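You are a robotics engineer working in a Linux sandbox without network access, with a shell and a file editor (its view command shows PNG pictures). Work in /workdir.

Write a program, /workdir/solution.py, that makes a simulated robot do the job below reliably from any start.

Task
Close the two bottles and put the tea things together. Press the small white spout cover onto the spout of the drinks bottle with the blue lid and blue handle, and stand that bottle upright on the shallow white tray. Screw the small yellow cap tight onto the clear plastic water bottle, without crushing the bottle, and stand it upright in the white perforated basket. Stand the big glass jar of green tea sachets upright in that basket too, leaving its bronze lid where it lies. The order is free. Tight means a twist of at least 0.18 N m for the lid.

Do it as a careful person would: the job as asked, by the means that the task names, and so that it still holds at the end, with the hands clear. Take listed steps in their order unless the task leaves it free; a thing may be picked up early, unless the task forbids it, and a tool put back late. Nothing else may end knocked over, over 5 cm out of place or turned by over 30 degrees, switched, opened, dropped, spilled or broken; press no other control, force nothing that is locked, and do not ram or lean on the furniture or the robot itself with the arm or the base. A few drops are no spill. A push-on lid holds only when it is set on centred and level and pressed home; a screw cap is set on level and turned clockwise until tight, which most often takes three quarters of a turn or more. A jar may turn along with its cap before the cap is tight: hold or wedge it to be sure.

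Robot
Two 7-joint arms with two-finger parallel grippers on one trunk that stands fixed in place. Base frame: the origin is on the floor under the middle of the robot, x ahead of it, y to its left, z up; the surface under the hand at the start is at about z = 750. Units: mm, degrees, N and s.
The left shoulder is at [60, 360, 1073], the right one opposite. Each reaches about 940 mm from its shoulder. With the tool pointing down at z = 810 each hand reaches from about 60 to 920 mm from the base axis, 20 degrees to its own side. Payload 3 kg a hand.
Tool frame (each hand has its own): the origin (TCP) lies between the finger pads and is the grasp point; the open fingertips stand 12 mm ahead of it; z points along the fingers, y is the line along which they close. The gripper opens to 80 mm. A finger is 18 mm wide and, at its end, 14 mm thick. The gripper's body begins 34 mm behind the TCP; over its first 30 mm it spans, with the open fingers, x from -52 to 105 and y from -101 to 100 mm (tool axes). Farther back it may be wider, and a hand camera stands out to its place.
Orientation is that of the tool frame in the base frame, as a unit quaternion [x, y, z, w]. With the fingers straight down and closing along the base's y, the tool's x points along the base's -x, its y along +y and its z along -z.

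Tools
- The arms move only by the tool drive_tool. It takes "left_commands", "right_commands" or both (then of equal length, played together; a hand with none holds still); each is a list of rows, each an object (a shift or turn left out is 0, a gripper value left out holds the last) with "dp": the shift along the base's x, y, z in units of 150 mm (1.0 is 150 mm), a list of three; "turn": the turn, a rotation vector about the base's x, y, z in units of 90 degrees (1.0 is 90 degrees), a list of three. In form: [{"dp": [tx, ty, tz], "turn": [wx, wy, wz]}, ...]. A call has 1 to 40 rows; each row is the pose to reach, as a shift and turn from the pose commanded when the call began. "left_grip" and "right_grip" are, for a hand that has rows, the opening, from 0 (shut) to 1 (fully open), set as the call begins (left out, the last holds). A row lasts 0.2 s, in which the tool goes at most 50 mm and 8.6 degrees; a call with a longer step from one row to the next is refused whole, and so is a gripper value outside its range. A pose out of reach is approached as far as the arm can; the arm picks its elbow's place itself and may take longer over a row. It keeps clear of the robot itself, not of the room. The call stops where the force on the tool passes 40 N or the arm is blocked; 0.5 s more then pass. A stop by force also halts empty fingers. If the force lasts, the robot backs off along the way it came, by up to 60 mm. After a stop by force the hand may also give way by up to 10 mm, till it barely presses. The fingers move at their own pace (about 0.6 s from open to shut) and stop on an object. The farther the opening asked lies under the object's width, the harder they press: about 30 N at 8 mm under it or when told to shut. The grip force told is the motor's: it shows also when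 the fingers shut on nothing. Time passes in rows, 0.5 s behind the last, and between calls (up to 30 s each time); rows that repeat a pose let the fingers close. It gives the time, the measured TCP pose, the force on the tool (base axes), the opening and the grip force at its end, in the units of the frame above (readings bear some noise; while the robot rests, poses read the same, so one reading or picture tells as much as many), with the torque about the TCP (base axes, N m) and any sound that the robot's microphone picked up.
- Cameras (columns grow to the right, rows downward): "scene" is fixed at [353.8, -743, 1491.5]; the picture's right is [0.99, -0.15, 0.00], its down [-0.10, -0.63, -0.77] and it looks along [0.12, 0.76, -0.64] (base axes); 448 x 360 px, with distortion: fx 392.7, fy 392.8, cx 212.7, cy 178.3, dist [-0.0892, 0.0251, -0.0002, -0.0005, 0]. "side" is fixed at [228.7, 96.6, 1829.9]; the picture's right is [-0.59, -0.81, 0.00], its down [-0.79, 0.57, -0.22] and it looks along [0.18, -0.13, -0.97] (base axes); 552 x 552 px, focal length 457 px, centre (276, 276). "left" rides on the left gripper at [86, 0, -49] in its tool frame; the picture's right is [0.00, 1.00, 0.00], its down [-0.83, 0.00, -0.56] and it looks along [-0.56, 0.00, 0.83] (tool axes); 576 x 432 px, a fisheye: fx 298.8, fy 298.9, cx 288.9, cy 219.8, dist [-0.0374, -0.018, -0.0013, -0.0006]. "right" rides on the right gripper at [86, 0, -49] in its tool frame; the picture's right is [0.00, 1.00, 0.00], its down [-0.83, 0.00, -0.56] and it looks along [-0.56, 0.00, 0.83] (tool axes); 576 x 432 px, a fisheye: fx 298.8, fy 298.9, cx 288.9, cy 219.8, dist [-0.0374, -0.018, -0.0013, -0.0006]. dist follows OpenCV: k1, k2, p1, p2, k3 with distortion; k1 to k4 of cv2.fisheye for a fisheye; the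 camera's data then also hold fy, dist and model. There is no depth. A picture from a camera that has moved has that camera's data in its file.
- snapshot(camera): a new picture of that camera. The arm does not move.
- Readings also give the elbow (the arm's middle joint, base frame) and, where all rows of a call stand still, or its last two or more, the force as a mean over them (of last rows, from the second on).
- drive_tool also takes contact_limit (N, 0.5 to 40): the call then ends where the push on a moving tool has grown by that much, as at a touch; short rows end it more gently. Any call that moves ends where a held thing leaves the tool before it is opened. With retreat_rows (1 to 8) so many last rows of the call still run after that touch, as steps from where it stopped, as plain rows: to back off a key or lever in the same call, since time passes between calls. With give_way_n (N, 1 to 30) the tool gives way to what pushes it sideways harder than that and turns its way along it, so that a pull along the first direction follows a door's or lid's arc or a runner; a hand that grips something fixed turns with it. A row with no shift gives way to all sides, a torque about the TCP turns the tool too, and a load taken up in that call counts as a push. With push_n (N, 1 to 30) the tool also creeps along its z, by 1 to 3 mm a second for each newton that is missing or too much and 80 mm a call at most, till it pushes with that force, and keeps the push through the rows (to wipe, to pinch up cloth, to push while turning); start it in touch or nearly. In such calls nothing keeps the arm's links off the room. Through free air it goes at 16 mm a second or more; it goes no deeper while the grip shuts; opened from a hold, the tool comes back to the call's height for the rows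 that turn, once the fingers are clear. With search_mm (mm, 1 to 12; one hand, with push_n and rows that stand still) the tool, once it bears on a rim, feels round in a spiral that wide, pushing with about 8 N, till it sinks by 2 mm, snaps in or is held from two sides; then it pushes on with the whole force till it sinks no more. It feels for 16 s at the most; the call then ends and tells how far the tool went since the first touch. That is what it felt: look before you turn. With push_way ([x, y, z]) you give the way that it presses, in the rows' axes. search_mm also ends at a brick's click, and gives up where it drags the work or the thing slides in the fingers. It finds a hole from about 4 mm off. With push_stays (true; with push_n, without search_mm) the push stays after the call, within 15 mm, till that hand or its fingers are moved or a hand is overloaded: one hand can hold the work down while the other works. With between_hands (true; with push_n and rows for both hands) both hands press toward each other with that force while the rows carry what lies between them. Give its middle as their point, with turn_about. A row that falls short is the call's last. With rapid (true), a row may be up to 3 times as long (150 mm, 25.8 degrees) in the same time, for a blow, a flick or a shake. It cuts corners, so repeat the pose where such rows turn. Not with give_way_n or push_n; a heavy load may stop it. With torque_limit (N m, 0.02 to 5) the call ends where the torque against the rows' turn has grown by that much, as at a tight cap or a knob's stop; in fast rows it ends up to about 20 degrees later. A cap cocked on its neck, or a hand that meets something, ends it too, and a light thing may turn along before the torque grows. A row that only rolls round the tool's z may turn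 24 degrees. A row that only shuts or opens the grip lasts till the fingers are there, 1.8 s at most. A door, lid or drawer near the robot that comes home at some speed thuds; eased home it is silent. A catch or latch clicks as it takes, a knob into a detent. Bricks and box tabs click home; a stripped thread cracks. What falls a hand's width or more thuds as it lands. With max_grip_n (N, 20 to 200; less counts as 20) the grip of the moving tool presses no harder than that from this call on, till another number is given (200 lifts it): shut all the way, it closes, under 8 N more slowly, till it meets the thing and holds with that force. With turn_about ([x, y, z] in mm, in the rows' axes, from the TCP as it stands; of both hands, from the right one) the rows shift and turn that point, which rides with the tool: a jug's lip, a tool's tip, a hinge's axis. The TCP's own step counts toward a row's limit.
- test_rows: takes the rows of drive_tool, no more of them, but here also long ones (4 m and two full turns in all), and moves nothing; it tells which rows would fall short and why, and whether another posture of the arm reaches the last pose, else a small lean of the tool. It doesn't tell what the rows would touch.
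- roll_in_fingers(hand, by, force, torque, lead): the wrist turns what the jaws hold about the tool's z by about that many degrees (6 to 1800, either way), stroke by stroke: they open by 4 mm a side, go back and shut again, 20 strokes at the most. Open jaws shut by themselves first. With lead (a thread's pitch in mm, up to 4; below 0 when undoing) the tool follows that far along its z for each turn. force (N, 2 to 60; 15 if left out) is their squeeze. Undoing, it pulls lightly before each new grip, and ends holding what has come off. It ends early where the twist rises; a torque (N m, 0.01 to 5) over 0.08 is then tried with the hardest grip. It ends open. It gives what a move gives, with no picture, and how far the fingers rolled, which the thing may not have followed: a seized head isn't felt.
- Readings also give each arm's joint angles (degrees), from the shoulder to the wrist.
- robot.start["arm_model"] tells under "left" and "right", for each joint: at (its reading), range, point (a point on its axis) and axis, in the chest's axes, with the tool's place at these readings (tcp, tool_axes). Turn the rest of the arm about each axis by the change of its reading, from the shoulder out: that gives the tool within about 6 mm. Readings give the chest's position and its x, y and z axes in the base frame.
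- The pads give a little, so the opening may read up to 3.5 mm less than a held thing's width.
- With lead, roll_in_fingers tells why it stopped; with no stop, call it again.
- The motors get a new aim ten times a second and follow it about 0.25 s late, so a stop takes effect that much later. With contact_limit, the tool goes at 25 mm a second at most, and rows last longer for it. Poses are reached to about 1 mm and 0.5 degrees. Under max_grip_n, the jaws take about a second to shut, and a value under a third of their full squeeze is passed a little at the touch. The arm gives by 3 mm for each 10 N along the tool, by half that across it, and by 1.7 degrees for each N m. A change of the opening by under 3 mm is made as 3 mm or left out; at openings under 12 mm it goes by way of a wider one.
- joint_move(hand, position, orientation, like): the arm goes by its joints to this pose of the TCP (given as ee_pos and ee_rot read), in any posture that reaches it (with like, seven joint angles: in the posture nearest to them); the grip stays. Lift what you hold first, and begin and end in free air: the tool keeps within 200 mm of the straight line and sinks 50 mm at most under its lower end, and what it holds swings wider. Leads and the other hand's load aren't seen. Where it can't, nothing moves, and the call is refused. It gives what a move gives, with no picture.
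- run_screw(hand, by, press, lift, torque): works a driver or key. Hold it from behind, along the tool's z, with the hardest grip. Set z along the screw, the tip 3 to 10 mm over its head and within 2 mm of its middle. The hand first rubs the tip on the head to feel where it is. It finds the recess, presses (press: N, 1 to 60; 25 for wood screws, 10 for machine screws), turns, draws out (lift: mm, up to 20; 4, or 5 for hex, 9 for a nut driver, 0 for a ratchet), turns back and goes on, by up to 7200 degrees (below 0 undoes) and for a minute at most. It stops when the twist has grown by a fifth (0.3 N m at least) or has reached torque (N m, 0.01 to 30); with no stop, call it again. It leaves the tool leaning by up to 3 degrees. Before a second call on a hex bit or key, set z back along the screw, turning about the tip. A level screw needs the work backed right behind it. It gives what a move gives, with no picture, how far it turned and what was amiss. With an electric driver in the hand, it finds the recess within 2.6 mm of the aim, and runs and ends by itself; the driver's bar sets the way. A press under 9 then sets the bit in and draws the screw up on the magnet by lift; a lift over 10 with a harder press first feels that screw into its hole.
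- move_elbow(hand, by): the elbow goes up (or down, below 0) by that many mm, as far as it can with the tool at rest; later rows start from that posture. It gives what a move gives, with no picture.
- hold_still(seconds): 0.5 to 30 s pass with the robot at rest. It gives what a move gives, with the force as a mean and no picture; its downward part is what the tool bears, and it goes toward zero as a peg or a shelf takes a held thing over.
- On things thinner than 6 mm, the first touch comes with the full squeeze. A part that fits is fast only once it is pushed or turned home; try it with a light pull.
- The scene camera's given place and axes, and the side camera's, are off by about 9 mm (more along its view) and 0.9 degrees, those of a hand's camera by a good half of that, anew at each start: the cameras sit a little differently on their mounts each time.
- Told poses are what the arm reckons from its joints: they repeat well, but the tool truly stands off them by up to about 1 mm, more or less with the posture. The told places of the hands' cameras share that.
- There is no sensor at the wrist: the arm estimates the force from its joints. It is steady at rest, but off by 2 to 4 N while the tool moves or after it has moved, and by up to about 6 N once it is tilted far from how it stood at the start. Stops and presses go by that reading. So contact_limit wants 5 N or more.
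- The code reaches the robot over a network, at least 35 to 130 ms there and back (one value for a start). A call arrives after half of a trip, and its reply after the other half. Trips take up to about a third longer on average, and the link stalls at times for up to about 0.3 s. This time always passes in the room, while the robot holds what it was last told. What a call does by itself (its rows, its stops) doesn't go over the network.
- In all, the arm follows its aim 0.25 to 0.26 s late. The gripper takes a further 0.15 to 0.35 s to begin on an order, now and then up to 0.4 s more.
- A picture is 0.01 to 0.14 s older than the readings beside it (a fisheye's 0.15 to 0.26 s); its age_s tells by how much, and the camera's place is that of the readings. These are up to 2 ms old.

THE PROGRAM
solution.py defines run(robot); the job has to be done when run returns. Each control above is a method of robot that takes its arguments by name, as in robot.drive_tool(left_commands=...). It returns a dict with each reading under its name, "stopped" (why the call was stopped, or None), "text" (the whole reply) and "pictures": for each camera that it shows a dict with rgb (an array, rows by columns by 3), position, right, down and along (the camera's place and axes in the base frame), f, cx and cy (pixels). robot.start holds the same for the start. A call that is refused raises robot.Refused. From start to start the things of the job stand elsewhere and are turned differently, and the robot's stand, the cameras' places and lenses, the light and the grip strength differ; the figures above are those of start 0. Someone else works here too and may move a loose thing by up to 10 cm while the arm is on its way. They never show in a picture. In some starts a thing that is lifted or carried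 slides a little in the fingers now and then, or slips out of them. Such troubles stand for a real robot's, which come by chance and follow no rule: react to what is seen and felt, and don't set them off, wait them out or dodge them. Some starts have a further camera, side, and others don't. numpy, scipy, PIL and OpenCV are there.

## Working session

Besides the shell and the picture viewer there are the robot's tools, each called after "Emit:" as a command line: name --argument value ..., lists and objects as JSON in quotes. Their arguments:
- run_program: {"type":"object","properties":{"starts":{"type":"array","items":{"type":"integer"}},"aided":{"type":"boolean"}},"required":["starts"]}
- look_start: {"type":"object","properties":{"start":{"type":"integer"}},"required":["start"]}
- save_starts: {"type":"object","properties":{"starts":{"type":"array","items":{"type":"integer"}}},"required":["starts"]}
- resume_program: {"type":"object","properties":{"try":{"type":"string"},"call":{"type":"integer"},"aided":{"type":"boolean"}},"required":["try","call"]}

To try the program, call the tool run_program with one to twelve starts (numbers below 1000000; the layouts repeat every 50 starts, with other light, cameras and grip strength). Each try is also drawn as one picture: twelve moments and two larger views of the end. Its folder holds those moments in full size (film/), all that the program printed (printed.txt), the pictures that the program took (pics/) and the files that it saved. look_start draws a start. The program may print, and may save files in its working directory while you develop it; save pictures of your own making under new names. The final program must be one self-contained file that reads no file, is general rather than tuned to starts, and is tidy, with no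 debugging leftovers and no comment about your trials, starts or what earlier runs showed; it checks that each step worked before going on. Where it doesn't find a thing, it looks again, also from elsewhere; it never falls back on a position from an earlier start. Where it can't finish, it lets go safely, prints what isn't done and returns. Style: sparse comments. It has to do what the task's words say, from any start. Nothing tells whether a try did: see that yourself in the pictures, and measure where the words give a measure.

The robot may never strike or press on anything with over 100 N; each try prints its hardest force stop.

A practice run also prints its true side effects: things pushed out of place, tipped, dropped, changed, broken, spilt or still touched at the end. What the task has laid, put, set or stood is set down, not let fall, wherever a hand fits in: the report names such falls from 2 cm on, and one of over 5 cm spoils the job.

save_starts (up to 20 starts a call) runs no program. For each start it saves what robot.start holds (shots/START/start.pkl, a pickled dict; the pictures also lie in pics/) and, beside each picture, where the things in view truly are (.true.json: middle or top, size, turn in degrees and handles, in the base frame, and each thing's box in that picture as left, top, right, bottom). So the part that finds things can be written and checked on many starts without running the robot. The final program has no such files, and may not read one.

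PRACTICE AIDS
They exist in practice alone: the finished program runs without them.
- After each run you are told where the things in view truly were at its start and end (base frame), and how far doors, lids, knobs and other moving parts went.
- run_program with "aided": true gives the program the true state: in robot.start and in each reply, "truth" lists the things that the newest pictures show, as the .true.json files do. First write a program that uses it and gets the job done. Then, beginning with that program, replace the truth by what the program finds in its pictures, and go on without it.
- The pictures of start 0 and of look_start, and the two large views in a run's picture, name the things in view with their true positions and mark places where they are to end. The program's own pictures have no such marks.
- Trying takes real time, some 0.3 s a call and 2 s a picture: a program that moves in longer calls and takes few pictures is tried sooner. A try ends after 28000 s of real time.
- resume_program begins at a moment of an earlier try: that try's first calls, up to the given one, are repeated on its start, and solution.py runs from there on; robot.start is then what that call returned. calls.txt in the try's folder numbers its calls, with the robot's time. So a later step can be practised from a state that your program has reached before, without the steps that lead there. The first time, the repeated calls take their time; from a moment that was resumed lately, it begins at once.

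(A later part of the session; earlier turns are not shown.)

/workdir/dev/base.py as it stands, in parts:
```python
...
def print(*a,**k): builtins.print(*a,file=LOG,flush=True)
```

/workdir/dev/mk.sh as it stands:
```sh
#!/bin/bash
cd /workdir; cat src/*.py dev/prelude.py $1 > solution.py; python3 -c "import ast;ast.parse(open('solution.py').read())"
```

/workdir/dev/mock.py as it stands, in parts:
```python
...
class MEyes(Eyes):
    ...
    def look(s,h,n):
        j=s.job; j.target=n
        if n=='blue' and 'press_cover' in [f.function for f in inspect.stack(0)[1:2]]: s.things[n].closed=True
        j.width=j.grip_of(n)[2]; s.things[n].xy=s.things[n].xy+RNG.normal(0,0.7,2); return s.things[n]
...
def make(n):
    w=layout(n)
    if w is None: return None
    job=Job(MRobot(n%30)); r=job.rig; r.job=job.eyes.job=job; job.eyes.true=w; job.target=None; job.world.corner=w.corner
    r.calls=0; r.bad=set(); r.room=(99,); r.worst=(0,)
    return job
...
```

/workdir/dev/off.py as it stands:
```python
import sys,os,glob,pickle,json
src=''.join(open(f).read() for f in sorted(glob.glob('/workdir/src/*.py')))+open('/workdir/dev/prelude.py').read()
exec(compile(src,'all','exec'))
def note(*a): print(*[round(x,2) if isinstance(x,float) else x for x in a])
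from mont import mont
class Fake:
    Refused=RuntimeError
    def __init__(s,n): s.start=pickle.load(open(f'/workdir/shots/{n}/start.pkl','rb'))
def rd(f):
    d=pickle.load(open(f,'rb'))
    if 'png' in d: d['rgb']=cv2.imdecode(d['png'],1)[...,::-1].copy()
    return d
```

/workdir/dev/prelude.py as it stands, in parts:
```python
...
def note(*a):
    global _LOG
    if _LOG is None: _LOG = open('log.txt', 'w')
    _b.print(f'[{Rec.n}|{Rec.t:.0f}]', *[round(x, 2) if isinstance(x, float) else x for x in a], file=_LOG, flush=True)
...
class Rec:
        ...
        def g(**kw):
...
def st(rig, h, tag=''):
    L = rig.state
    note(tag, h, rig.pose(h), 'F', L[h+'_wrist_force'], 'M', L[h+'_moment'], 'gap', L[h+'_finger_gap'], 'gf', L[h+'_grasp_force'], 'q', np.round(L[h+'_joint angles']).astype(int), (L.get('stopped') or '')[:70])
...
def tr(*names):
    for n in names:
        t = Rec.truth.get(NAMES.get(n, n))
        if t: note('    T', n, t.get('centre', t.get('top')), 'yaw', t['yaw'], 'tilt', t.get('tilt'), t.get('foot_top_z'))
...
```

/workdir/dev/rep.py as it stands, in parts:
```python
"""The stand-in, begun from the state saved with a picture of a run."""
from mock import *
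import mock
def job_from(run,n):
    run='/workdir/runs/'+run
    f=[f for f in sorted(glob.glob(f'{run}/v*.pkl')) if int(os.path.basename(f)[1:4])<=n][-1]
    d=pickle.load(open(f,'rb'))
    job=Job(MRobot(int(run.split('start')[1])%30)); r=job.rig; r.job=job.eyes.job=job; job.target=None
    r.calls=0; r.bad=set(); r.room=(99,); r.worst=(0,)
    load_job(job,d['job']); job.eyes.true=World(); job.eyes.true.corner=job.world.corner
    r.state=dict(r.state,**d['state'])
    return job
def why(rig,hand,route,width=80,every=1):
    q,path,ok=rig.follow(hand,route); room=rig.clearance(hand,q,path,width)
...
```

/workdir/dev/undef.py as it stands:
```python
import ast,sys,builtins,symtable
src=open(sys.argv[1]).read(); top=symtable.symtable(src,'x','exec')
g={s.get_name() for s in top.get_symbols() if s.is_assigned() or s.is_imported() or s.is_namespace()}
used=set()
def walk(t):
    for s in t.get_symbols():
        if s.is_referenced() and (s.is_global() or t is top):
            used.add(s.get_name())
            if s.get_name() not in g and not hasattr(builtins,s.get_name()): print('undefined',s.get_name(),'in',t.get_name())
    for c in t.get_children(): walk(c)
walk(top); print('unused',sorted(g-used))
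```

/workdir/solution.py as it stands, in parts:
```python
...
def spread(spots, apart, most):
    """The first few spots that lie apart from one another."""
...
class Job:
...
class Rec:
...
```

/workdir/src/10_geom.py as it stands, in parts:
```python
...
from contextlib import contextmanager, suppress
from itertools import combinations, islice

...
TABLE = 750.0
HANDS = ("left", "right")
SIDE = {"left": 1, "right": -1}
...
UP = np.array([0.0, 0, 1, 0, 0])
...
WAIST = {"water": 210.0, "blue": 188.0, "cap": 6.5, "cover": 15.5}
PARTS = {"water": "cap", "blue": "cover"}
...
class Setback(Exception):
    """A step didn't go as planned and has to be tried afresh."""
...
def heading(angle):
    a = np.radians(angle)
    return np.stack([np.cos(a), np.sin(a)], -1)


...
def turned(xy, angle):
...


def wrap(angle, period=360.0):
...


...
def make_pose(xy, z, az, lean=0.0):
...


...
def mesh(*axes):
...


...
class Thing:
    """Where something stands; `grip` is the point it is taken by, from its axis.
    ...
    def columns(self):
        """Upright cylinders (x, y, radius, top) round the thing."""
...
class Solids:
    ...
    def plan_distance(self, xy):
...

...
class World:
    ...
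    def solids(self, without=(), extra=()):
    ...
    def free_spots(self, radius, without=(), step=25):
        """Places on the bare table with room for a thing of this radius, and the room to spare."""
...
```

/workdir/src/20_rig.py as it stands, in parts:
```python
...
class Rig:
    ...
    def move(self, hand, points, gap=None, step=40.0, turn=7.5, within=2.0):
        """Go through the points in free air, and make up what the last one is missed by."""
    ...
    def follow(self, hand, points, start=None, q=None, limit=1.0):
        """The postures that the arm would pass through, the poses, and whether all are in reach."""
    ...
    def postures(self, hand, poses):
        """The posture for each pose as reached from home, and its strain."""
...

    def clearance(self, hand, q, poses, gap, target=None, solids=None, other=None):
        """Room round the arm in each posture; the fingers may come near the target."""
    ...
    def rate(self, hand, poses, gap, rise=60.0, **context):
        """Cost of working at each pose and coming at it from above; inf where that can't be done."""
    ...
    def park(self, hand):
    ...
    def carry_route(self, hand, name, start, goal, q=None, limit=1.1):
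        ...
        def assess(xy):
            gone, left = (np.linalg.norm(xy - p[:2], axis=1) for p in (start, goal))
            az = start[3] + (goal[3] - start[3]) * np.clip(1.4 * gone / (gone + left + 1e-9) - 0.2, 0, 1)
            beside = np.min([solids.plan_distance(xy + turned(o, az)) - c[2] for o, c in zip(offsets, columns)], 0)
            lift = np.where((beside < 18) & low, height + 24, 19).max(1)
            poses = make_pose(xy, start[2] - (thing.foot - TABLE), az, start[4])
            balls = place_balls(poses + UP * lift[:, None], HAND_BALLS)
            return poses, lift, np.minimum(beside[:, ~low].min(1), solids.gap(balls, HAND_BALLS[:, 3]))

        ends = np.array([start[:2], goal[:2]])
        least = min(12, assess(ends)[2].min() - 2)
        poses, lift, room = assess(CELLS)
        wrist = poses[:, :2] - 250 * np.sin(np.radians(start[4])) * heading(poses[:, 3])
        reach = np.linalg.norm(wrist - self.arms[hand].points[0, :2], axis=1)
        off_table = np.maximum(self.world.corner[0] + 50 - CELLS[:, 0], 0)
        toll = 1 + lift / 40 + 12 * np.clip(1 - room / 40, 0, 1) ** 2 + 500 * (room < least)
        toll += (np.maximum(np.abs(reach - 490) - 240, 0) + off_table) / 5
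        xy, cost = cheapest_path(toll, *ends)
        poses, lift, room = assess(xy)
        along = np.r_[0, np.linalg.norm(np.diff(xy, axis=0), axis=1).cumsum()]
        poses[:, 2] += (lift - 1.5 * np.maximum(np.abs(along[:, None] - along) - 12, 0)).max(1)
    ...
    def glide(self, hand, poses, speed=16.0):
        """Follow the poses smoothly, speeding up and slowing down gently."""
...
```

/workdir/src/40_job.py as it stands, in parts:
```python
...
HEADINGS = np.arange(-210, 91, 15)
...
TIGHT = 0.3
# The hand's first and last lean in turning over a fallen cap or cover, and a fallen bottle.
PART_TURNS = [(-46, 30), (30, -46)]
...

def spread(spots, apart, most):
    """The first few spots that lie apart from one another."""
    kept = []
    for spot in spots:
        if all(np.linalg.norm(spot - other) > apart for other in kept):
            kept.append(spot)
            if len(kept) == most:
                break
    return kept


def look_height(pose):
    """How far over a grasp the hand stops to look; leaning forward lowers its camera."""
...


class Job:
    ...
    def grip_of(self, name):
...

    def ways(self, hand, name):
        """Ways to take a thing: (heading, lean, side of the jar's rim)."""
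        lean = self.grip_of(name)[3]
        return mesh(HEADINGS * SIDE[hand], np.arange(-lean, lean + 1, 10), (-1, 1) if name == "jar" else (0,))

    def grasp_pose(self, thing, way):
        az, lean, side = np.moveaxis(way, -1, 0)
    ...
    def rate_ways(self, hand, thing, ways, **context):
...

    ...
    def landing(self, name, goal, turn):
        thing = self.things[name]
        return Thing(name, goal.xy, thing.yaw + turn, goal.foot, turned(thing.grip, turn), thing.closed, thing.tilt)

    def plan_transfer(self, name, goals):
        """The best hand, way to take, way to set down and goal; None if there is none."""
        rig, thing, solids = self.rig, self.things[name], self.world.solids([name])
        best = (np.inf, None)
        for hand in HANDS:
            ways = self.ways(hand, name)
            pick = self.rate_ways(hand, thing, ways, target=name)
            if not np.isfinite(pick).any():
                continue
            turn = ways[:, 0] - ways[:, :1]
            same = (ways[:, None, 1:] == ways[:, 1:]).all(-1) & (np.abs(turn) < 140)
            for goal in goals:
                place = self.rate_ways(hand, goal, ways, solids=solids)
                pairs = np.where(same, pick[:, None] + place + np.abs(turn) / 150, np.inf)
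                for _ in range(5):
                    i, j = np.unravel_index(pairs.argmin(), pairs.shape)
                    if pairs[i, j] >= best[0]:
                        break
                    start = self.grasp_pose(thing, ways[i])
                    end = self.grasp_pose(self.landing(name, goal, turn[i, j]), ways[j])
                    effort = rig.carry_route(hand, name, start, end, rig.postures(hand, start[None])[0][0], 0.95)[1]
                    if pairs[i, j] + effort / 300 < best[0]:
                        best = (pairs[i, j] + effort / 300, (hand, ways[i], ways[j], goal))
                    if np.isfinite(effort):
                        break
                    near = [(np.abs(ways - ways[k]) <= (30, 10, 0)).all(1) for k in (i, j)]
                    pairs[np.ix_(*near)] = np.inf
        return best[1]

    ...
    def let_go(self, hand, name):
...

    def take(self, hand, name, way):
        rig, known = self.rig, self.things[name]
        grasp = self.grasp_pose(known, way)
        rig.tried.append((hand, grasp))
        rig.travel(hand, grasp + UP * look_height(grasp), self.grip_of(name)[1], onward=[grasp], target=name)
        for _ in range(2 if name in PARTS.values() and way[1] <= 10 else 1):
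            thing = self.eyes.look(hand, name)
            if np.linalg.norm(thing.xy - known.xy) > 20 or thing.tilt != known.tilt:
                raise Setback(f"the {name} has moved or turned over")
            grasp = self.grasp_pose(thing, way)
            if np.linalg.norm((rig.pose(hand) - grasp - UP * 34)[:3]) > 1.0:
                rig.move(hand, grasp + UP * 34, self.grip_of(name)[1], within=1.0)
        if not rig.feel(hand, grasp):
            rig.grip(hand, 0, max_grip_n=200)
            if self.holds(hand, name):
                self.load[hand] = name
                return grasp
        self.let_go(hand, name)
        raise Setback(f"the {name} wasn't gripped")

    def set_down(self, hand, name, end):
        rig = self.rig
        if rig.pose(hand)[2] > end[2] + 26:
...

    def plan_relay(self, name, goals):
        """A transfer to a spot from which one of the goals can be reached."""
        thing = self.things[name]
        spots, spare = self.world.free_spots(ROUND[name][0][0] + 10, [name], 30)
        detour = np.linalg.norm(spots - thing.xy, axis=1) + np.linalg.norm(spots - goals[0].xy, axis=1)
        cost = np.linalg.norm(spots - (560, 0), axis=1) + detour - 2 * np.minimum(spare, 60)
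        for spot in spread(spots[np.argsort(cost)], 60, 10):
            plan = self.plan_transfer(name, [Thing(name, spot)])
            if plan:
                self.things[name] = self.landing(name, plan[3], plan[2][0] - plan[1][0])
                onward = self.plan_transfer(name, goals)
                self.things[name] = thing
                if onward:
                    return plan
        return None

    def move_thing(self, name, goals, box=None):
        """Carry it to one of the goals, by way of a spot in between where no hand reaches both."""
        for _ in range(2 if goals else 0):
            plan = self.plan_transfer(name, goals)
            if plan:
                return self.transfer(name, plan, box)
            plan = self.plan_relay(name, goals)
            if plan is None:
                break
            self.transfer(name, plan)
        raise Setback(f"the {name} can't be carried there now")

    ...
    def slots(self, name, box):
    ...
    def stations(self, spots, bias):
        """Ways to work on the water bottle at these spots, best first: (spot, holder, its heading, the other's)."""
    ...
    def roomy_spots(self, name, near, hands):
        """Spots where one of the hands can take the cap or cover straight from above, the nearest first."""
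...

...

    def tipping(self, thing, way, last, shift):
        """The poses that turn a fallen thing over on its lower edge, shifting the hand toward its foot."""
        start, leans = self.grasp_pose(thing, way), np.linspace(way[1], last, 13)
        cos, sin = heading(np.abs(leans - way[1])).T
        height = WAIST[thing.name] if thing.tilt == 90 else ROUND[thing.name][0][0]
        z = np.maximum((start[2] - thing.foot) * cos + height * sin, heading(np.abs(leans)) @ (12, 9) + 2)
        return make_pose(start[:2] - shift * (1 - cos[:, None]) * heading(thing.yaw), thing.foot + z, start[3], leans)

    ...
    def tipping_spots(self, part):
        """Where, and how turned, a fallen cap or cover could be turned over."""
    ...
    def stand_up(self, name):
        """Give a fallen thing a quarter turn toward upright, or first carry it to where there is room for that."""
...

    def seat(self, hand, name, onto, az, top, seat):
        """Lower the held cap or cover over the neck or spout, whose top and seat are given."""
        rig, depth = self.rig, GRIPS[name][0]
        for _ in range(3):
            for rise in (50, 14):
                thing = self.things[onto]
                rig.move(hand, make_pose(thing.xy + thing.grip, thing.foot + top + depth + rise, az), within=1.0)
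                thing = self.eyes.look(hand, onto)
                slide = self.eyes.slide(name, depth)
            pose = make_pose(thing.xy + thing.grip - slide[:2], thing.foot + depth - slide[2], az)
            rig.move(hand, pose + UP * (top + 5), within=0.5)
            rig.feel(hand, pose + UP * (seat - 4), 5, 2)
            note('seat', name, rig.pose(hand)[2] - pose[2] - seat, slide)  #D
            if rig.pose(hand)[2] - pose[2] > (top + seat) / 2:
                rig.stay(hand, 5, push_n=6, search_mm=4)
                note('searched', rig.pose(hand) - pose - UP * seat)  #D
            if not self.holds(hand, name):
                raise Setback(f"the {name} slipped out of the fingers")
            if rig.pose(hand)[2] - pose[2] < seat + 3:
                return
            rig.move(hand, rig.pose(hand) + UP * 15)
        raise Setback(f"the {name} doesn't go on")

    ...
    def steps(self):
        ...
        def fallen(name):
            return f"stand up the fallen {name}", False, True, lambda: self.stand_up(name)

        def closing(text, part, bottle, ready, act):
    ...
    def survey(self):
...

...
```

```bash
cd /workdir/dev && cat > p6.py <<'E'
from rep import *
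for run,n in (('025_start64',284),('025_start58',337),('025_start58',88)):
    job=job_from(run,n); rig=job.rig
    for h in HANDS:
        p=rig.parked[h]; q=rig.postures(h,p[None])[0][0]; rig.state.update({h+'_ee_pos':p[:3],h+'_ee_rot':[0,1,0,0],h+'_joint angles':np.degrees(q)}); rig.angles[h]=np.zeros(2)
    t=job.things['cap']; print(run,{k:(v.xy.round().tolist(),round(v.yaw)) for k,v in job.things.items()},job.world.corner,np.array(job.world.litter)[:,:5].round().tolist())
    goals=list(islice(job.tipping_spots(t),8)); print([(g.xy.round().tolist(),g.yaw) for g in goals])
    for h in HANDS:
        w=job.ways(h,'cap'); c=job.rate_ways(h,t,w,target='cap'); print(h,w[np.isfinite(c)][:,:2].tolist())
    print(job.plan_transfer('cap',goals))
    S=job.world.solids(['cap']); im=np.zeros((90,110,3),np.uint8)
    G=mesh(np.arange(300,900,25),np.arange(-400,400,25)); free=S.plan_distance(G).min(-1)>25; out=np.where(free,'.','#').astype('U1')
    for h in HANDS:
        for az in HEADINGS*SIDE[h]:
            k=np.flatnonzero(free&(out=='.'))
            c=sum(rig.rate(h,make_pose(G[k],767,az,l),54,60,solids=S) for l in (-46,30)); out[k[np.isfinite(c)]]=h[0]
    print('\n'.join(''.join(r[::-1]) for r in out.reshape(24,-1)[::-1]))
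E
OMP_NUM_THREADS=1 python3 p6.py
```

```text
025_start64 {'basket': ([481.0, -341.0], 87), 'tray': ([550.0, 250.0], 90), 'jar': ([484.0, -299.0], 44), 'water': ([595.0, -8.0], 0), 'blue': ([549.0, 249.0], 294), 'cap': ([460.0, 122.0], 167)} [400.  442.5] [[748.0, -386.0, 90.0, 24.0, 55.0], [787.0, 303.0, 4.0, 65.0, 26.0], [971.0, -200.0, 90.0, 30.0, 36.0]]
[]
left [[-195.0, -40.0], [-195.0, -20.0], [-195.0, -10.0], [-195.0, 0.0], [-15.0, 0.0], [-15.0, 10.0], [-15.0, 20.0]]
right [[165.0, -40.0], [165.0, -30.0], [165.0, -20.0], [165.0, -10.0], [165.0, 0.0], [-15.0, 0.0], [-15.0, 10.0], [-15.0, 20.0]]
None
######..........................
######..........................
######.......................###
######..................r...####
######.................rr...####
######................rr....####
.#####................rr....####
.#####......................####
............................####
...............##...............
..#######.....####..............
.#########....####.....#########
.#########....####.....#########
.#########....###......#########
.#########............##########
.#########............##########
..#######.............##########
l...........l.llrr....##########
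ll.......rlllllllll...##########
llll...rlllllllllll...##########
lllllllllllllllllll....#########
llllllllllllllllllll............
.rlrlllllllllllllllll...........
rrrrrrllllllllllllllll..........
025_start58 {'basket': ([543.0, -173.0], 5), 'tray': ([463.0, 331.0], 150), 'jar': ([589.0, -168.0], 0), 'water': ([469.0, 150.0], 0), 'blue': ([461.0, 331.0], 351), 'cap': ([525.0, -5.0], 0), 'cover': ([706.0, 114.0], -104)} [350.  447.5] [[697.0, -386.0, 90.0, 21.0, 55.0], [737.0, 306.0, 4.0, 64.0, 28.0], [922.0, -200.0, 90.0, 30.0, 35.0]]
[]
left [[-120.0, 20.0], [-105.0, 0.0], [-105.0, 10.0], [-105.0, 20.0], [-90.0, 10.0], [-90.0, 20.0], [-75.0, 10.0], [-60.0, 0.0], [-60.0, 10.0]]
right [[60.0, -20.0]]
None
###..................#####......
###...................###.......
######..........................
######..........................
######......l................###
######......................####
######....##................####
######...###......#########.####
.#####....##.....##########.####
.#####...........##########.####
........l..l.....##########..###
.................##########.....
.##..............##########.....
.####............##########.....
######...#.......##########.....
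#######.###.......##########....
######.#####......##########....
######.#####......##########....
#####...###.......##########....
#####.............##########....
####...............####.........
.##.........rll.................
.........lllllllr............l..
.....rrlllllllllll.........llll.
025_start58 {'basket': ([543.0, -173.0], 5), 'tray': ([462.0, 332.0], 150), 'jar': ([804.0, -39.0], 0), 'water': ([469.0, 149.0], 0), 'blue': ([757.0, -172.0], 351), 'cover': ([640.0, 40.0], 0), 'cap': ([525.0, -7.0], 0)} [350.  447.5] [[697.0, -386.0, 90.0, 21.0, 55.0], [737.0, 306.0, 4.0, 64.0, 28.0], [922.0, -200.0, 90.0, 30.0, 35.0]]
[]
left [[-120.0, 20.0], [-105.0, 10.0], [-105.0, 20.0], [-90.0, 10.0], [-90.0, 20.0], [-75.0, 10.0], [-60.0, 10.0]]
right [[60.0, -20.0]]
None
###............####..#####......
###...........######.####.......
######........######.####.......
######........##########........
######........###########....###
######........###########...####
######..........###.#####...####
######............#########.####
.#####.......#...##########.####
.#####......###..##########.####
........l....##..##########..###
.................##########.....
.##..............##########.....
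.####............##########.....
######...#.......##########.....
#######.###.......##########....
######.#####......##########....
######.#####......##########....
#####...###.......##########....
####..............##########....
####...............####.........
.##.........rll.................
....r..rrlllllllr............l..
..rrrrrlllllllllll.........llll.
```

```bash
cd /workdir && python3 - <<'E'
p='src/40_job.py'; s=open(p).read()
def rep(a,b,n=1):
    global s
    assert s.count(a)==n,(a,s.count(a)); s=s.replace(a,b)
def cut(a,b,new=''):
    global s
    i=s.index(a); j=s.index(b,i); s=s[:i]+new+s[j:]
cut("# The hand's first and last lean in turning over","\n\ndef spread",'''# The change of lean that topples a cap or cover on, by its tilt; the first and last lean to raise a bottle.
SWINGS = {"cap": {90: 45, 180: 76}, "cover": {90: 76, 180: 60}}
LOW_LEANS = (-46, -30, -15, 0, 15, 30)
RAISING = [(-60, 30), (-45, 45), (-30, 60), (40, -50), (30, -60)]
''')
rep('''        lean = self.grip_of(name)[3]
        return mesh(HEADINGS * SIDE[hand], np.arange(-lean, lean + 1, 10), (-1, 1) if name == "jar" else (0,))
''','''        lean = self.grip_of(name)[3]
        leans = LOW_LEANS if self.things[name].tilt else np.arange(-lean, lean + 1, 10)
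        return mesh(HEADINGS * SIDE[hand], leans, (-1, 1) if name == "jar" else (0,))
''')
rep('''        thing = self.things[name]
        return Thing(name, goal.xy, thing.yaw + turn, goal.foot, turned(thing.grip, turn), thing.closed, thing.tilt)
''','''        thing = self.things[name]
        return Thing(name, goal.xy, thing.yaw + turn, goal.foot, turned(thing.grip, turn), thing.closed, thing.tilt)

    def outcome(self, name, goal, way, last):
        """The thing as it stands when it is taken the one way and let go at the goal the other."""
        if last[1] == way[1]:
            return self.landing(name, goal, last[0] - way[0])
        return Thing(name, goal.xy, last[0] + 180 * (last[1] < way[1]), goal.foot, tilt=self.things[name].tilt - 90)

    def end_pose(self, name, goal, way, last):
        pose = self.grasp_pose(self.landing(name, goal, last[0] - way[0]), np.r_[last[0], way[1:]])
        return np.r_[pose[:4], last[1]]
''')
open(p,'w').write(s)
E
```

```text
(no output)
```

```bash
cd /workdir && python3 - <<'E'
p='src/40_job.py'; s=open(p).read()
def rep(a,b,n=1):
    global s
    assert s.count(a)==n,(a,s.count(a)); s=s.replace(a,b)
def cut(a,b,new=''):
    global s
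    i=s.index(a); j=s.index(b,i); s=s[:i]+new+s[j:]
cut("    def outcome(self","    def plan_transfer",'''    def pairings(self, thing, ways, over):
        """Which way of taking goes with which way of setting down, to keep the thing as it is or turn it over."""
        turn, swing, side = np.moveaxis(ways - ways[:, None], -1, 0)
        if not over:
            return (swing == 0) & (side == 0) & (np.abs(turn) < 140)
        upward = swing * np.sign(heading(ways[:, :1] - thing.yaw)[..., 0]) if thing.tilt == 90 else np.abs(swing)
        return upward >= SWINGS[thing.name][thing.tilt]

''')
rep('''    def plan_transfer(self, name, goals):
        """The best hand, way to take, way to set down and goal; None if there is none."""
''','''    def plan_transfer(self, name, goals, over=False):
        """The best hand, way to take, way to set down and goal; None if there is none."""
''')
rep('''            turn = ways[:, 0] - ways[:, :1]
            same = (ways[:, None, 1:] == ways[:, 1:]).all(-1) & (np.abs(turn) < 140)
''','''            turn, paired = ways[:, 0] - ways[:, :1], self.pairings(thing, ways, over)
''')
rep("np.where(same, pick","np.where(paired, pick")
rep('''                self.let_go(hand, name)
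        rig.park(hand)
''','''                self.let_go(hand, name)
        if last[1] != way[1]:
            self.things[name] = Thing(name, goal.xy, end[3] + 180 * (last[1] < way[1]), tilt=self.things[name].tilt - 90)
        rig.park(hand)
''')
rep("def plan_relay(self, name, goals):","def plan_relay(self, name, goals, over):")
rep("onward = self.plan_transfer(name, goals)","onward = self.plan_transfer(name, goals, over)")
rep("def move_thing(self, name, goals, box=None):","def move_thing(self, name, goals, box=None, over=False):")
rep("            plan = self.plan_transfer(name, goals)\n","            plan = self.plan_transfer(name, goals, over)\n")
rep("plan = self.plan_relay(name, goals)","plan = self.plan_relay(name, goals, over)")
cut("    def tipping(self","    def seat(self",'''    def turn_over(self, name):
        """Give a fallen cap or cover a quarter turn toward upright."""
        self.move_thing(name, list(islice(self.roomy_spots(name, self.things[name].xy, HANDS), 12)), over=True)

    def raising(self, bottle, way, last, shift):
        """The poses that raise a lying bottle by its top, shifting the hand toward its foot."""
        start, leans = self.grasp_pose(bottle, way), np.linspace(way[1], last, 13)
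        cos, sin = heading(np.abs(leans - way[1])).T
        z = bottle.foot + (start[2] - bottle.foot) * cos + WAIST[bottle.name] * sin
        return make_pose(start[:2] - shift * (1 - cos[:, None]) * heading(bottle.yaw), z, start[3], leans)

    def plan_raising(self, bottle):
        """The best hand, way to take, last lean and shift."""
        rig, options = self.rig, []
        solids, gap = self.world.solids([bottle.name]), self.grip_of(bottle.name)[1]
        for hand, (first, last), shift in product(HANDS, RAISING, (30, 90, 150)):
            for az in HEADINGS * SIDE[hand]:
                if abs(wrap(az + 180 * (last < first) - bottle.yaw)) < 8:
                    plan = hand, np.array([az, first, 0]), last, shift
                    path = self.raising(bottle, *plan[1:])
                    ends = path[[0, -1]]
                    options.append((rig.rate(hand, ends, gap, look_height(ends), solids=solids).sum(), plan, path))
        for cost, plan, path in sorted(options, key=lambda option: option[0]):
            q, poses, ok = rig.follow(plan[0], path[1:], path[0], rig.postures(plan[0], path[:1])[0][0])
            if cost < np.inf and ok and rig.clearance(plan[0], q, poses, gap, solids=solids).min() > 6:
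                return plan
        raise Setback(f"there is no room to raise the {bottle.name}")

    def raise_bottle(self, name):
        rig, bottle = self.rig, self.things[name]
        hand, way, last, shift = self.plan_raising(bottle)
        note('raising', name, bottle.xy, bottle.yaw, hand, way, last, shift)  #D
        self.take(hand, name, way)
        path = self.raising(self.things[name], way, last, shift)
        rig.glide(hand, path + UP * 5, 10)
        st(rig, hand, 'raised'); tr(name)  #D
        self.things[name] = Thing(name, path[-1, :2], foot=bottle.foot, closed=bottle.closed)
        self.set_down(hand, name, path[-1])
        rig.move(hand, path[-1] + UP * look_height(path[-1]))
        self.eyes.look(hand, name)

''')
rep('''            return f"stand up the fallen {name}", False, True, lambda: self.stand_up(name)
''','''            act = self.raise_bottle if name in PARTS else self.turn_over
            return f"stand up the fallen {name}", False, True, lambda: act(name)
''')
open(p,'w').write(s)
p='src/10_geom.py'; s=open(p).read()
rep("import combinations, islice","import combinations, islice, product")
open(p,'w').write(s)
p='src/20_rig.py'; s=open(p).read()
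rep('''            az = start[3] + (goal[3] - start[3]) * np.clip(1.4 * gone / (gone + left + 1e-9) - 0.2, 0, 1)
''','''            share = np.clip(1.4 * gone / (gone + left + 1e-9) - 0.2, 0, 1)
            az, lean = (start[3:] + (goal[3:] - start[3:]) * share[:, None]).T
''')
rep("start[2] - (thing.foot - TABLE), az, start[4])","start[2] - (thing.foot - TABLE), az, lean)")
rep("250 * np.sin(np.radians(start[4])) * heading(poses[:, 3])","250 * np.sin(np.radians(poses[:, 4:])) * heading(poses[:, 3])")
open(p,'w').write(s)
E
cd dev; cat > p4.py <<'E'
from mock import *
rng=np.random.default_rng(1); R=Counter(); t0=time.time()
for n in range(int(sys.argv[1]),30,4):
    job=make(n)
    if job is None: continue
    job.survey(); T=job.things
    def trial(name,tilt):
        old=T[name]; S=job.world.solids([name])
        for k in range(2):
            for _ in range(3000):
                t=Thing(name,(560,50)+rng.normal(0,130,2),rng.uniform(-180,180),tilt=tilt); c=np.array(t.columns())
                if (S.plan_distance(c[:,:2]).min(-1)-c[:,2]).min()>0 and c[:,0].min()>job.world.corner[0]+20 and c[:,1].max()<job.world.corner[1]-20: break
            T[name]=t; goals=list(islice(job.roomy_spots(name,t.xy,HANDS),12))
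            how='direct' if job.plan_transfer(name,goals,True) else 'relay' if job.plan_relay(name,goals,True) else 'nopick' if not any(np.isfinite(job.rate_ways(h,t,job.ways(h,name),target=name)).any() for h in HANDS) else 'no'
            R[name,tilt,how]+=1
            if how[:2]=='no': print(n,name,tilt,how,t.xy.round(),round(t.yaw),job.world.corner,S.plan_distance(t.xy).min().round(),len(goals),flush=True)
        T[name]=old
    T['water']=Thing('water',next(job.stations(*(lambda s:(s[0],np.linalg.norm(s[0]-T['water'].xy,axis=1)/150))(job.world.free_spots(33,['water'],25))))[0])
    T['jar']=job.slots('jar','basket')[0]; T['blue'].xy=T['tray'].xy; cover=T.pop('cover')
    trial('cap',180); trial('cap',90)
    T['water']=job.slots('water','basket')[0]; T.pop('cap'); T['cover']=cover
    trial('cover',180); trial('cover',90)
for k in sorted(R): print(k,R[k])
print(time.time()-t0)
E
export OMP_NUM_THREADS=1; timeout 560 python3 p4.py 0 > /tmp/a1 & timeout 560 python3 p4.py 2; wait; cat /tmp/a1
```

```text
6 cover 90 nopick [495. 164.] 128 [350. 395.] 21.0 12
10 cover 180 nopick [477.  50.] -66 [350. 445.] 26.0 12
10 cover 90 nopick [548.  16.] -28 [350. 445.] 71.0 12
10 cover 90 no [375.  93.] -25 [350. 445.] 41.0 12
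14 cap 180 nopick [672.  34.] 112 [400. 445.] 30.0 8
14 cap 90 nopick [671.  54.] -45 [400. 445.] 43.0 8
14 cover 180 nopick [647. 248.] 82 [400. 445.] 42.0 12
18 cap 180 nopick [537. -60.] 150 [250. 445.] 27.0 12
18 cap 90 nopick [436.  51.] -152 [250. 445.] 40.0 12
22 cap 180 nopick [529. -32.] -38 [250. 445.] 29.0 12
26 cap 90 nopick [582. 121.] 38 [200. 395.] 88.0 12
26 cover 90 nopick [408.  -7.] 163 [200. 395.] 89.0 12
('cap', 90, 'direct') 9
('cap', 90, 'nopick') 3
('cap', 90, 'relay') 2
('cap', 180, 'direct') 9
('cap', 180, 'nopick') 3
('cap', 180, 'relay') 2
('cover', 90, 'direct') 5
('cover', 90, 'no') 1
('cover', 90, 'nopick') 3
('cover', 90, 'relay') 5
('cover', 180, 'direct') 12
('cover', 180, 'nopick') 2
409.3971619606018
4 cap 90 nopick [547.  62.] 91 [350. 395.] 68.0 12
4 cap 90 nopick [494. 127.] 66 [350. 395.] 23.0 11
4 cover 90 no [499.  81.] 110 [350. 395.] 69.0 12
8 cap 180 nopick [521. -55.] 32 [350. 445.] 19.0 12
8 cap 90 nopick [405. 165.] 117 [350. 445.] 36.0 12
12 cover 90 nopick [451. -16.] 28 [350. 495.] 55.0 12
16 cover 180 nopick [529. -32.] -38 [300. 395.] 14.0 12
16 cover 90 nopick [651. 136.] 176 [300. 395.] 71.0 12
20 cap 90 nopick [731. 114.] -174 [300. 395.] 99.0 12
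20 cover 90 nopick [582. 121.] 38 [300. 395.] 30.0 12
24 cap 90 nopick [408.  -7.] 163 [200. 495.] 32.0 12
28 cap 90 nopick [ 482. -150.] -168 [400. 445.] 61.0 12
('cap', 90, 'direct') 9
('cap', 90, 'nopick') 6
('cap', 90, 'relay') 1
('cap', 180, 'direct') 13
('cap', 180, 'nopick') 1
('cap', 180, 'relay') 2
('cover', 90, 'direct') 6
('cover', 90, 'no') 1
('cover', 90, 'nopick') 3
('cover', 90, 'relay') 6
('cover', 180, 'direct') 15
('cover', 180, 'nopick') 1
523.7533535957336
```

```bash
cd /workdir && cat > dev/e17.py <<'E'


def run(robot):
    """The whole job, but the drinks bottle and the capped water bottle are toppled once, where they can be raised."""
    rng = np.random.default_rng(int(sum(robot.start['left_ee_pos']) * 10))
    robot = Rec(robot); job = Job(robot); rig = job.rig
    fell, put_in = Counter(), job.put_in
    def toppling(n, box):
        if n != 'jar' and not fell[n]:
            fell[n] += 1; old = job.things[n]; S = job.world.solids([n])
            spots, spare = job.world.free_spots(45, [n])
            for spot in [old.xy] + spread(spots[np.argsort(np.linalg.norm(spots - (600, 0), axis=1) - 2 * spare)], 50, 8):
                for yaw in rng.permutation(np.arange(-180, 180, 15)):
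                    t = Thing(n, spot + 230 * heading(yaw), yaw, closed=old.closed, tilt=90); c = np.array(t.columns())
                    if (S.plan_distance(c[:, :2]).min(-1) - c[:, 2]).min() < 12 or c[:, 0].min() < job.world.corner[0] + 40: continue
                    try: job.plan_raising(t)
                    except Setback: continue
                    for h in HANDS:
                        for az in HEADINGS * SIDE[h]:
                            s = -1 if abs(wrap(az - yaw)) < 8 else 1 if abs(wrap(az + 180 - yaw)) < 8 else 0
                            g = make_pose(spot, TABLE + 190, az); e = g + np.r_[110 * heading(yaw), -5, 0, 33 * s]
                            if s and np.isfinite(rig.rate(h, np.array([g, e]), 50, solids=S)).all():
                                if spot is not old.xy: job.move_thing(n, [Thing(n, spot)])
                                g = job.take(h, n, np.array([az, 0, 0])); rig.glide(h, [g + np.r_[55 * heading(yaw), 8, 0, 16 * s], g + np.r_[110 * heading(yaw), -3, 0, 33 * s]])
                                job.let_go(h, n); tr(n); note('TOPPLED', n, t.xy, yaw); raise Setback('toppled on purpose')
        put_in(n, box)
    job.put_in = toppling
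    job.run()
E
dev/mk.sh dev/e17.py; python3 dev/undef.py solution.py
```

```text
unused ['_time', 'load_job', 'run']
```

Emit:
run_program --starts '[56,62,68]' --aided true

```text
start 56: the program ran to its end; ended at 1214 s after 488 calls; force stops 0; side effects: none; picture: runs/026_start56/film.png
truly, at the start (base frame, mm): blue bottle lid middle [672.0, -280.0, 920.0], turned 21.0 degrees; water bottle middle [750.0, 45.0, 856.0], turned 161.0 degrees; blue drinks bottle middle [691.0, -274.0, 831.0], turned 21.0 degrees; shallow white tray middle [570.0, 253.0, 761.0], turned -94.0 degrees; white basket top [466.0, -420.0, 753.0], turned -79.0 degrees; big glass jar middle [805.0, -88.0, 850.0], turned -90.0 degrees; lid middle [680.0, 100.0, 756.0], turned -90.0 degrees; white spout cover middle [640.0, -10.0, 765.0], turned -90.0 degrees; tea sachet middle [762.0, -77.0, 819.0], turned 79.0 degrees; white plastic basket middle [466.0, -420.0, 790.0], turned -79.0 degrees; tea sachet middle [798.0, -56.0, 818.0], turned -154.0 degrees; biscuit tub lid middle [917.0, 339.0, 1025.0], turned -90.0 degrees; tea sachet middle [773.0, -93.0, 822.0], turned -79.0 degrees; tall carton inner long flap middle [876.0, 341.0, 1288.0], turned to 168.3 degrees (shut 0.0, open 175.0); tea sachet middle [801.0, -94.0, 821.0], turned 79.0 degrees; pink phone middle [739.0, 251.0, 755.0], turned -87.0 degrees
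truly, at the end (base frame, mm): blue bottle lid middle [569.0, 254.0, 924.0], turned 30.0 degrees; water bottle middle [476.0, -485.0, 859.0], turned 165.0 degrees; blue drinks bottle middle [587.0, 263.0, 835.0], turned 30.0 degrees; shallow white tray middle [570.0, 253.0, 761.0], turned -94.0 degrees; white basket top [466.0, -420.0, 753.0], turned -79.0 degrees; big glass jar middle [456.0, -377.0, 853.0], turned -47.0 degrees; lid middle [476.0, -485.0, 963.0], turned -13.0 degrees; tea sachet middle [417.0, -399.0, 822.0], turned 123.0 degrees; tea sachet middle [426.0, -387.0, 822.0], turned -39.0 degrees; tea sachet middle [430.0, -355.0, 821.0], turned -114.0 degrees; tea sachet middle [453.0, -373.0, 823.0], turned 119.0 degrees; tea sachet middle [484.0, -390.0, 821.0], turned 74.0 degrees; tea sachet middle [467.0, -363.0, 819.0], turned 78.0 degrees; tea sachet middle [479.0, -365.0, 821.0], turned 69.0 degrees; white plastic basket middle [466.0, -420.0, 790.0], turned -79.0 degrees
truly, parts that move: tall carton inner long flap turns from 0 (shut) to 175 (open) degrees: 168.3 at the start, 168.3 to 168.3 on the way, 168.3 at the end; tall carton near short flap turns from 0 (shut) to 175 (open) degrees: -0 at the start, -0 to -0 on the way, -0 at the end; controller thumb stick turns from 0 (shut) to 22 (open) degrees: 0 at the start, 0 to 0 on the way, 0 at the end; controller grip button slides from 0 (shut) to 3 (open) mm: -0 at the start, -0 to -0 on the way, -0 at the end; controller menu button slides from 0 (shut) to 1 (open) mm: -0 at the start, -0 to -0 on the way, -0 at the end; controller power button slides from 0 (shut) to 1 (open) mm: -0 at the start, -0 to -0 on the way, -0 at the end
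setback (stand the water bottle in the basket): toppled on purpose
setback (stand the drinks bottle on the tray): toppled on purpose
setback (stand up the fallen blue): the blue isn't where it was
setback (stand up the fallen cover): the cover can't be carried there now
setback (stand up the fallen cover): the cover can't be carried there now

start 62: the program ran to its end; ended at 1061 s after 421 calls; force stops 0; side effects: none; picture: runs/026_start62/film.png
truly, at the start (base frame, mm): blue bottle lid middle [757.0, -194.0, 920.0], turned 124.0 degrees; water bottle middle [931.0, 290.0, 856.0], turned -98.0 degrees; blue drinks bottle middle [747.0, -177.0, 831.0], turned 124.0 degrees; shallow white tray middle [533.0, 404.0, 761.0], turned -41.0 degrees; white basket top [439.0, -221.0, 753.0], turned -79.0 degrees; big glass jar middle [805.0, 11.0, 850.0], turned -90.0 degrees; white plastic basket middle [439.0, -221.0, 790.0], turned -79.0 degrees; controller thumb stick middle [738.0, -330.0, 802.0], turned to 0.0 degrees (shut 0.0, open 22.0); controller grip button middle [679.0, -318.0, 770.0], slid to -0.0 (shut 0.0, open 3.0); game controller middle [689.0, -324.0, 773.0], turned -88.0 degrees; big parcel middle [849.0, -545.0, 1015.0], turned -93.0 degrees; tea sachet middle [773.0, 7.0, 822.0], turned -79.0 degrees; tall carton inner long flap middle [876.0, 441.0, 1288.0], turned to 168.3 degrees (shut 0.0, open 175.0); lid middle [680.0, 200.0, 756.0], turned -90.0 degrees; tea sachet middle [762.0, 23.0, 819.0], turned 79.0 degrees; big white box middle [741.0, -535.0, 827.0], turned -92.0 degrees
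truly, at the end (base frame, mm): blue bottle lid middle [731.0, -142.0, 920.0], turned 124.0 degrees; water bottle middle [451.0, -291.0, 859.0], turned -82.0 degrees; blue drinks bottle middle [721.0, -125.0, 831.0], turned 124.0 degrees; shallow white tray middle [533.0, 404.0, 761.0], turned -41.0 degrees; white basket top [439.0, -221.0, 753.0], turned -79.0 degrees; big glass jar middle [432.0, -179.0, 853.0], turned -95.0 degrees; lid middle [451.0, -291.0, 963.0], turned 176.0 degrees
truly, parts that move: controller thumb stick turns from 0 (shut) to 22 (open) degrees: 0 at the start, 0 to 0 on the way, 0 at the end; controller grip button slides from 0 (shut) to 3 (open) mm: -0 at the start, -0 to -0 on the way, -0 at the end; tall carton inner long flap turns from 0 (shut) to 175 (open) degrees: 168.3 at the start, 168.3 to 168.3 on the way, 168.3 at the end; controller menu button slides from 0 (shut) to 1 (open) mm: -0 at the start, -0 to -0 on the way, -0 at the end; controller power button slides from 0 (shut) to 1 (open) mm: -0 at the start, -0 to -0 on the way, -0 at the end; tall carton near short flap turns from 0 (shut) to 175 (open) degrees: -0 at the start, -0 to -0 on the way, -0 at the end
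setback (stand the water bottle in the basket): toppled on purpose
setback (stand the drinks bottle on the tray): toppled on purpose
setback (stand the drinks bottle on the tray): the tray isn't where it was
setback (stand the drinks bottle on the tray): the tray isn't where it was
setback (stand the drinks bottle on the tray): the blue didn't arrive: stopped in row 8 (left hand): the held thing left the tool; the commanded pose is now the measured one
setback (stand the drinks bottle on the tray): the tray isn't where it was
setback (stand the drinks bottle on the tray): the tray isn't where it was
setback (stand the drinks bottle on the tray): the tray isn't where it was
not done: stand the drinks bottle on the tray
not done: press the cover onto the spout

start 68: the program ran to its end; ended at 860 s after 353 calls; force stops 0; side effects: drink bottle tipped; picture: runs/026_start68/film.png
truly, at the start (base frame, mm): blue bottle lid middle [652.0, -184.0, 920.0], turned -38.0 degrees; water bottle middle [866.0, -65.0, 856.0], turned 4.0 degrees; blue drinks bottle middle [667.0, -197.0, 831.0], turned -38.0 degrees; shallow white tray middle [357.0, 145.0, 761.0], turned 69.0 degrees; white basket top [354.0, -305.0, 753.0], turned -79.0 degrees; big glass jar middle [705.0, -38.0, 850.0], turned -90.0 degrees; green bag of rice crackers middle [746.0, -520.0, 1145.0], turned -88.0 degrees; tall carton inner long flap middle [776.0, 391.0, 1288.0], turned to 168.3 degrees (shut 0.0, open 175.0); biscuit tub lid middle [817.0, 389.0, 1025.0], turned -90.0 degrees; big parcel middle [749.0, -595.0, 1015.0], turned -93.0 degrees; tea sachet middle [698.0, -6.0, 818.0], turned -154.0 degrees; pink pen cap middle [915.0, 328.0, 1012.0], turned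 -90.0 degrees; tea sachet middle [673.0, -43.0, 822.0], turned -79.0 degrees; tea sachet middle [662.0, -27.0, 819.0], turned 79.0 degrees; tea sachet middle [701.0, -44.0, 821.0], turned 79.0 degrees; tea sachet middle [725.0, -35.0, 817.0], turned 34.0 degrees
truly, at the end (base frame, mm): blue bottle lid middle [741.0, -383.0, 796.0], turned 23.0 degrees; water bottle middle [367.0, -373.0, 859.0], turned 2.0 degrees; blue drinks bottle middle [720.0, -295.0, 782.0], turned 23.0 degrees; shallow white tray middle [357.0, 145.0, 761.0], turned 69.0 degrees; white basket top [354.0, -305.0, 753.0], turned -79.0 degrees; big glass jar middle [346.0, -261.0, 853.0], turned -88.0 degrees; lid middle [367.0, -373.0, 963.0], turned -1.0 degrees; tea sachet middle [355.0, -290.0, 820.0], turned 25.0 degrees; tea sachet middle [372.0, -270.0, 820.0], turned 21.0 degrees; tea sachet middle [316.0, -250.0, 822.0], turned -80.0 degrees; tea sachet middle [301.0, -252.0, 822.0], turned 81.0 degrees; tea sachet middle [347.0, -258.0, 822.0], turned 78.0 degrees; tea sachet middle [365.0, -257.0, 819.0], turned 37.0 degrees; white plastic basket middle [354.0, -305.0, 790.0], turned -79.0 degrees; tall carton near short flap middle [684.0, 569.0, 1276.0], turned to -0.0 degrees (shut 0.0, open 175.0)
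truly, parts that move: tall carton inner long flap turns from 0 (shut) to 175 (open) degrees: 168.3 at the start, 168.3 to 168.3 on the way, 168.3 at the end; controller thumb stick turns from 0 (shut) to 22 (open) degrees: 0 at the start, 0 to 0 on the way, -0 at the end; controller power button slides from 0 (shut) to 1 (open) mm: -0 at the start, -0 to -0 on the way, -0 at the end; controller menu button slides from 0 (shut) to 1 (open) mm: -0 at the start, -0 to -0 on the way, -0 at the end; controller grip button slides from 0 (shut) to 3 (open) mm: -0 at the start, -0 to -0 on the way, -0 at the end; tall carton near short flap turns from 0 (shut) to 175 (open) degrees: -0 at the start, -0 to -0 on the way, -0 at the end
setback (stand the water bottle in the basket): toppled on purpose
setback (stand the drinks bottle on the tray): toppled on purpose
setback (stand up the fallen blue): there is no room to raise the blue
setback (stand up the fallen blue): there is no room to raise the blue
setback (stand up the fallen blue): there is no room to raise the blue
setback (stand up the fallen blue): there is no room to raise the blue
setback (stand up the fallen blue): there is no room to raise the blue
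setback (stand up the fallen blue): there is no room to raise the blue
setback (stand up the fallen blue): there is no room to raise the blue
not done: stand up the fallen blue
not done: stand the drinks bottle on the tray
not done: press the cover onto the spout
```

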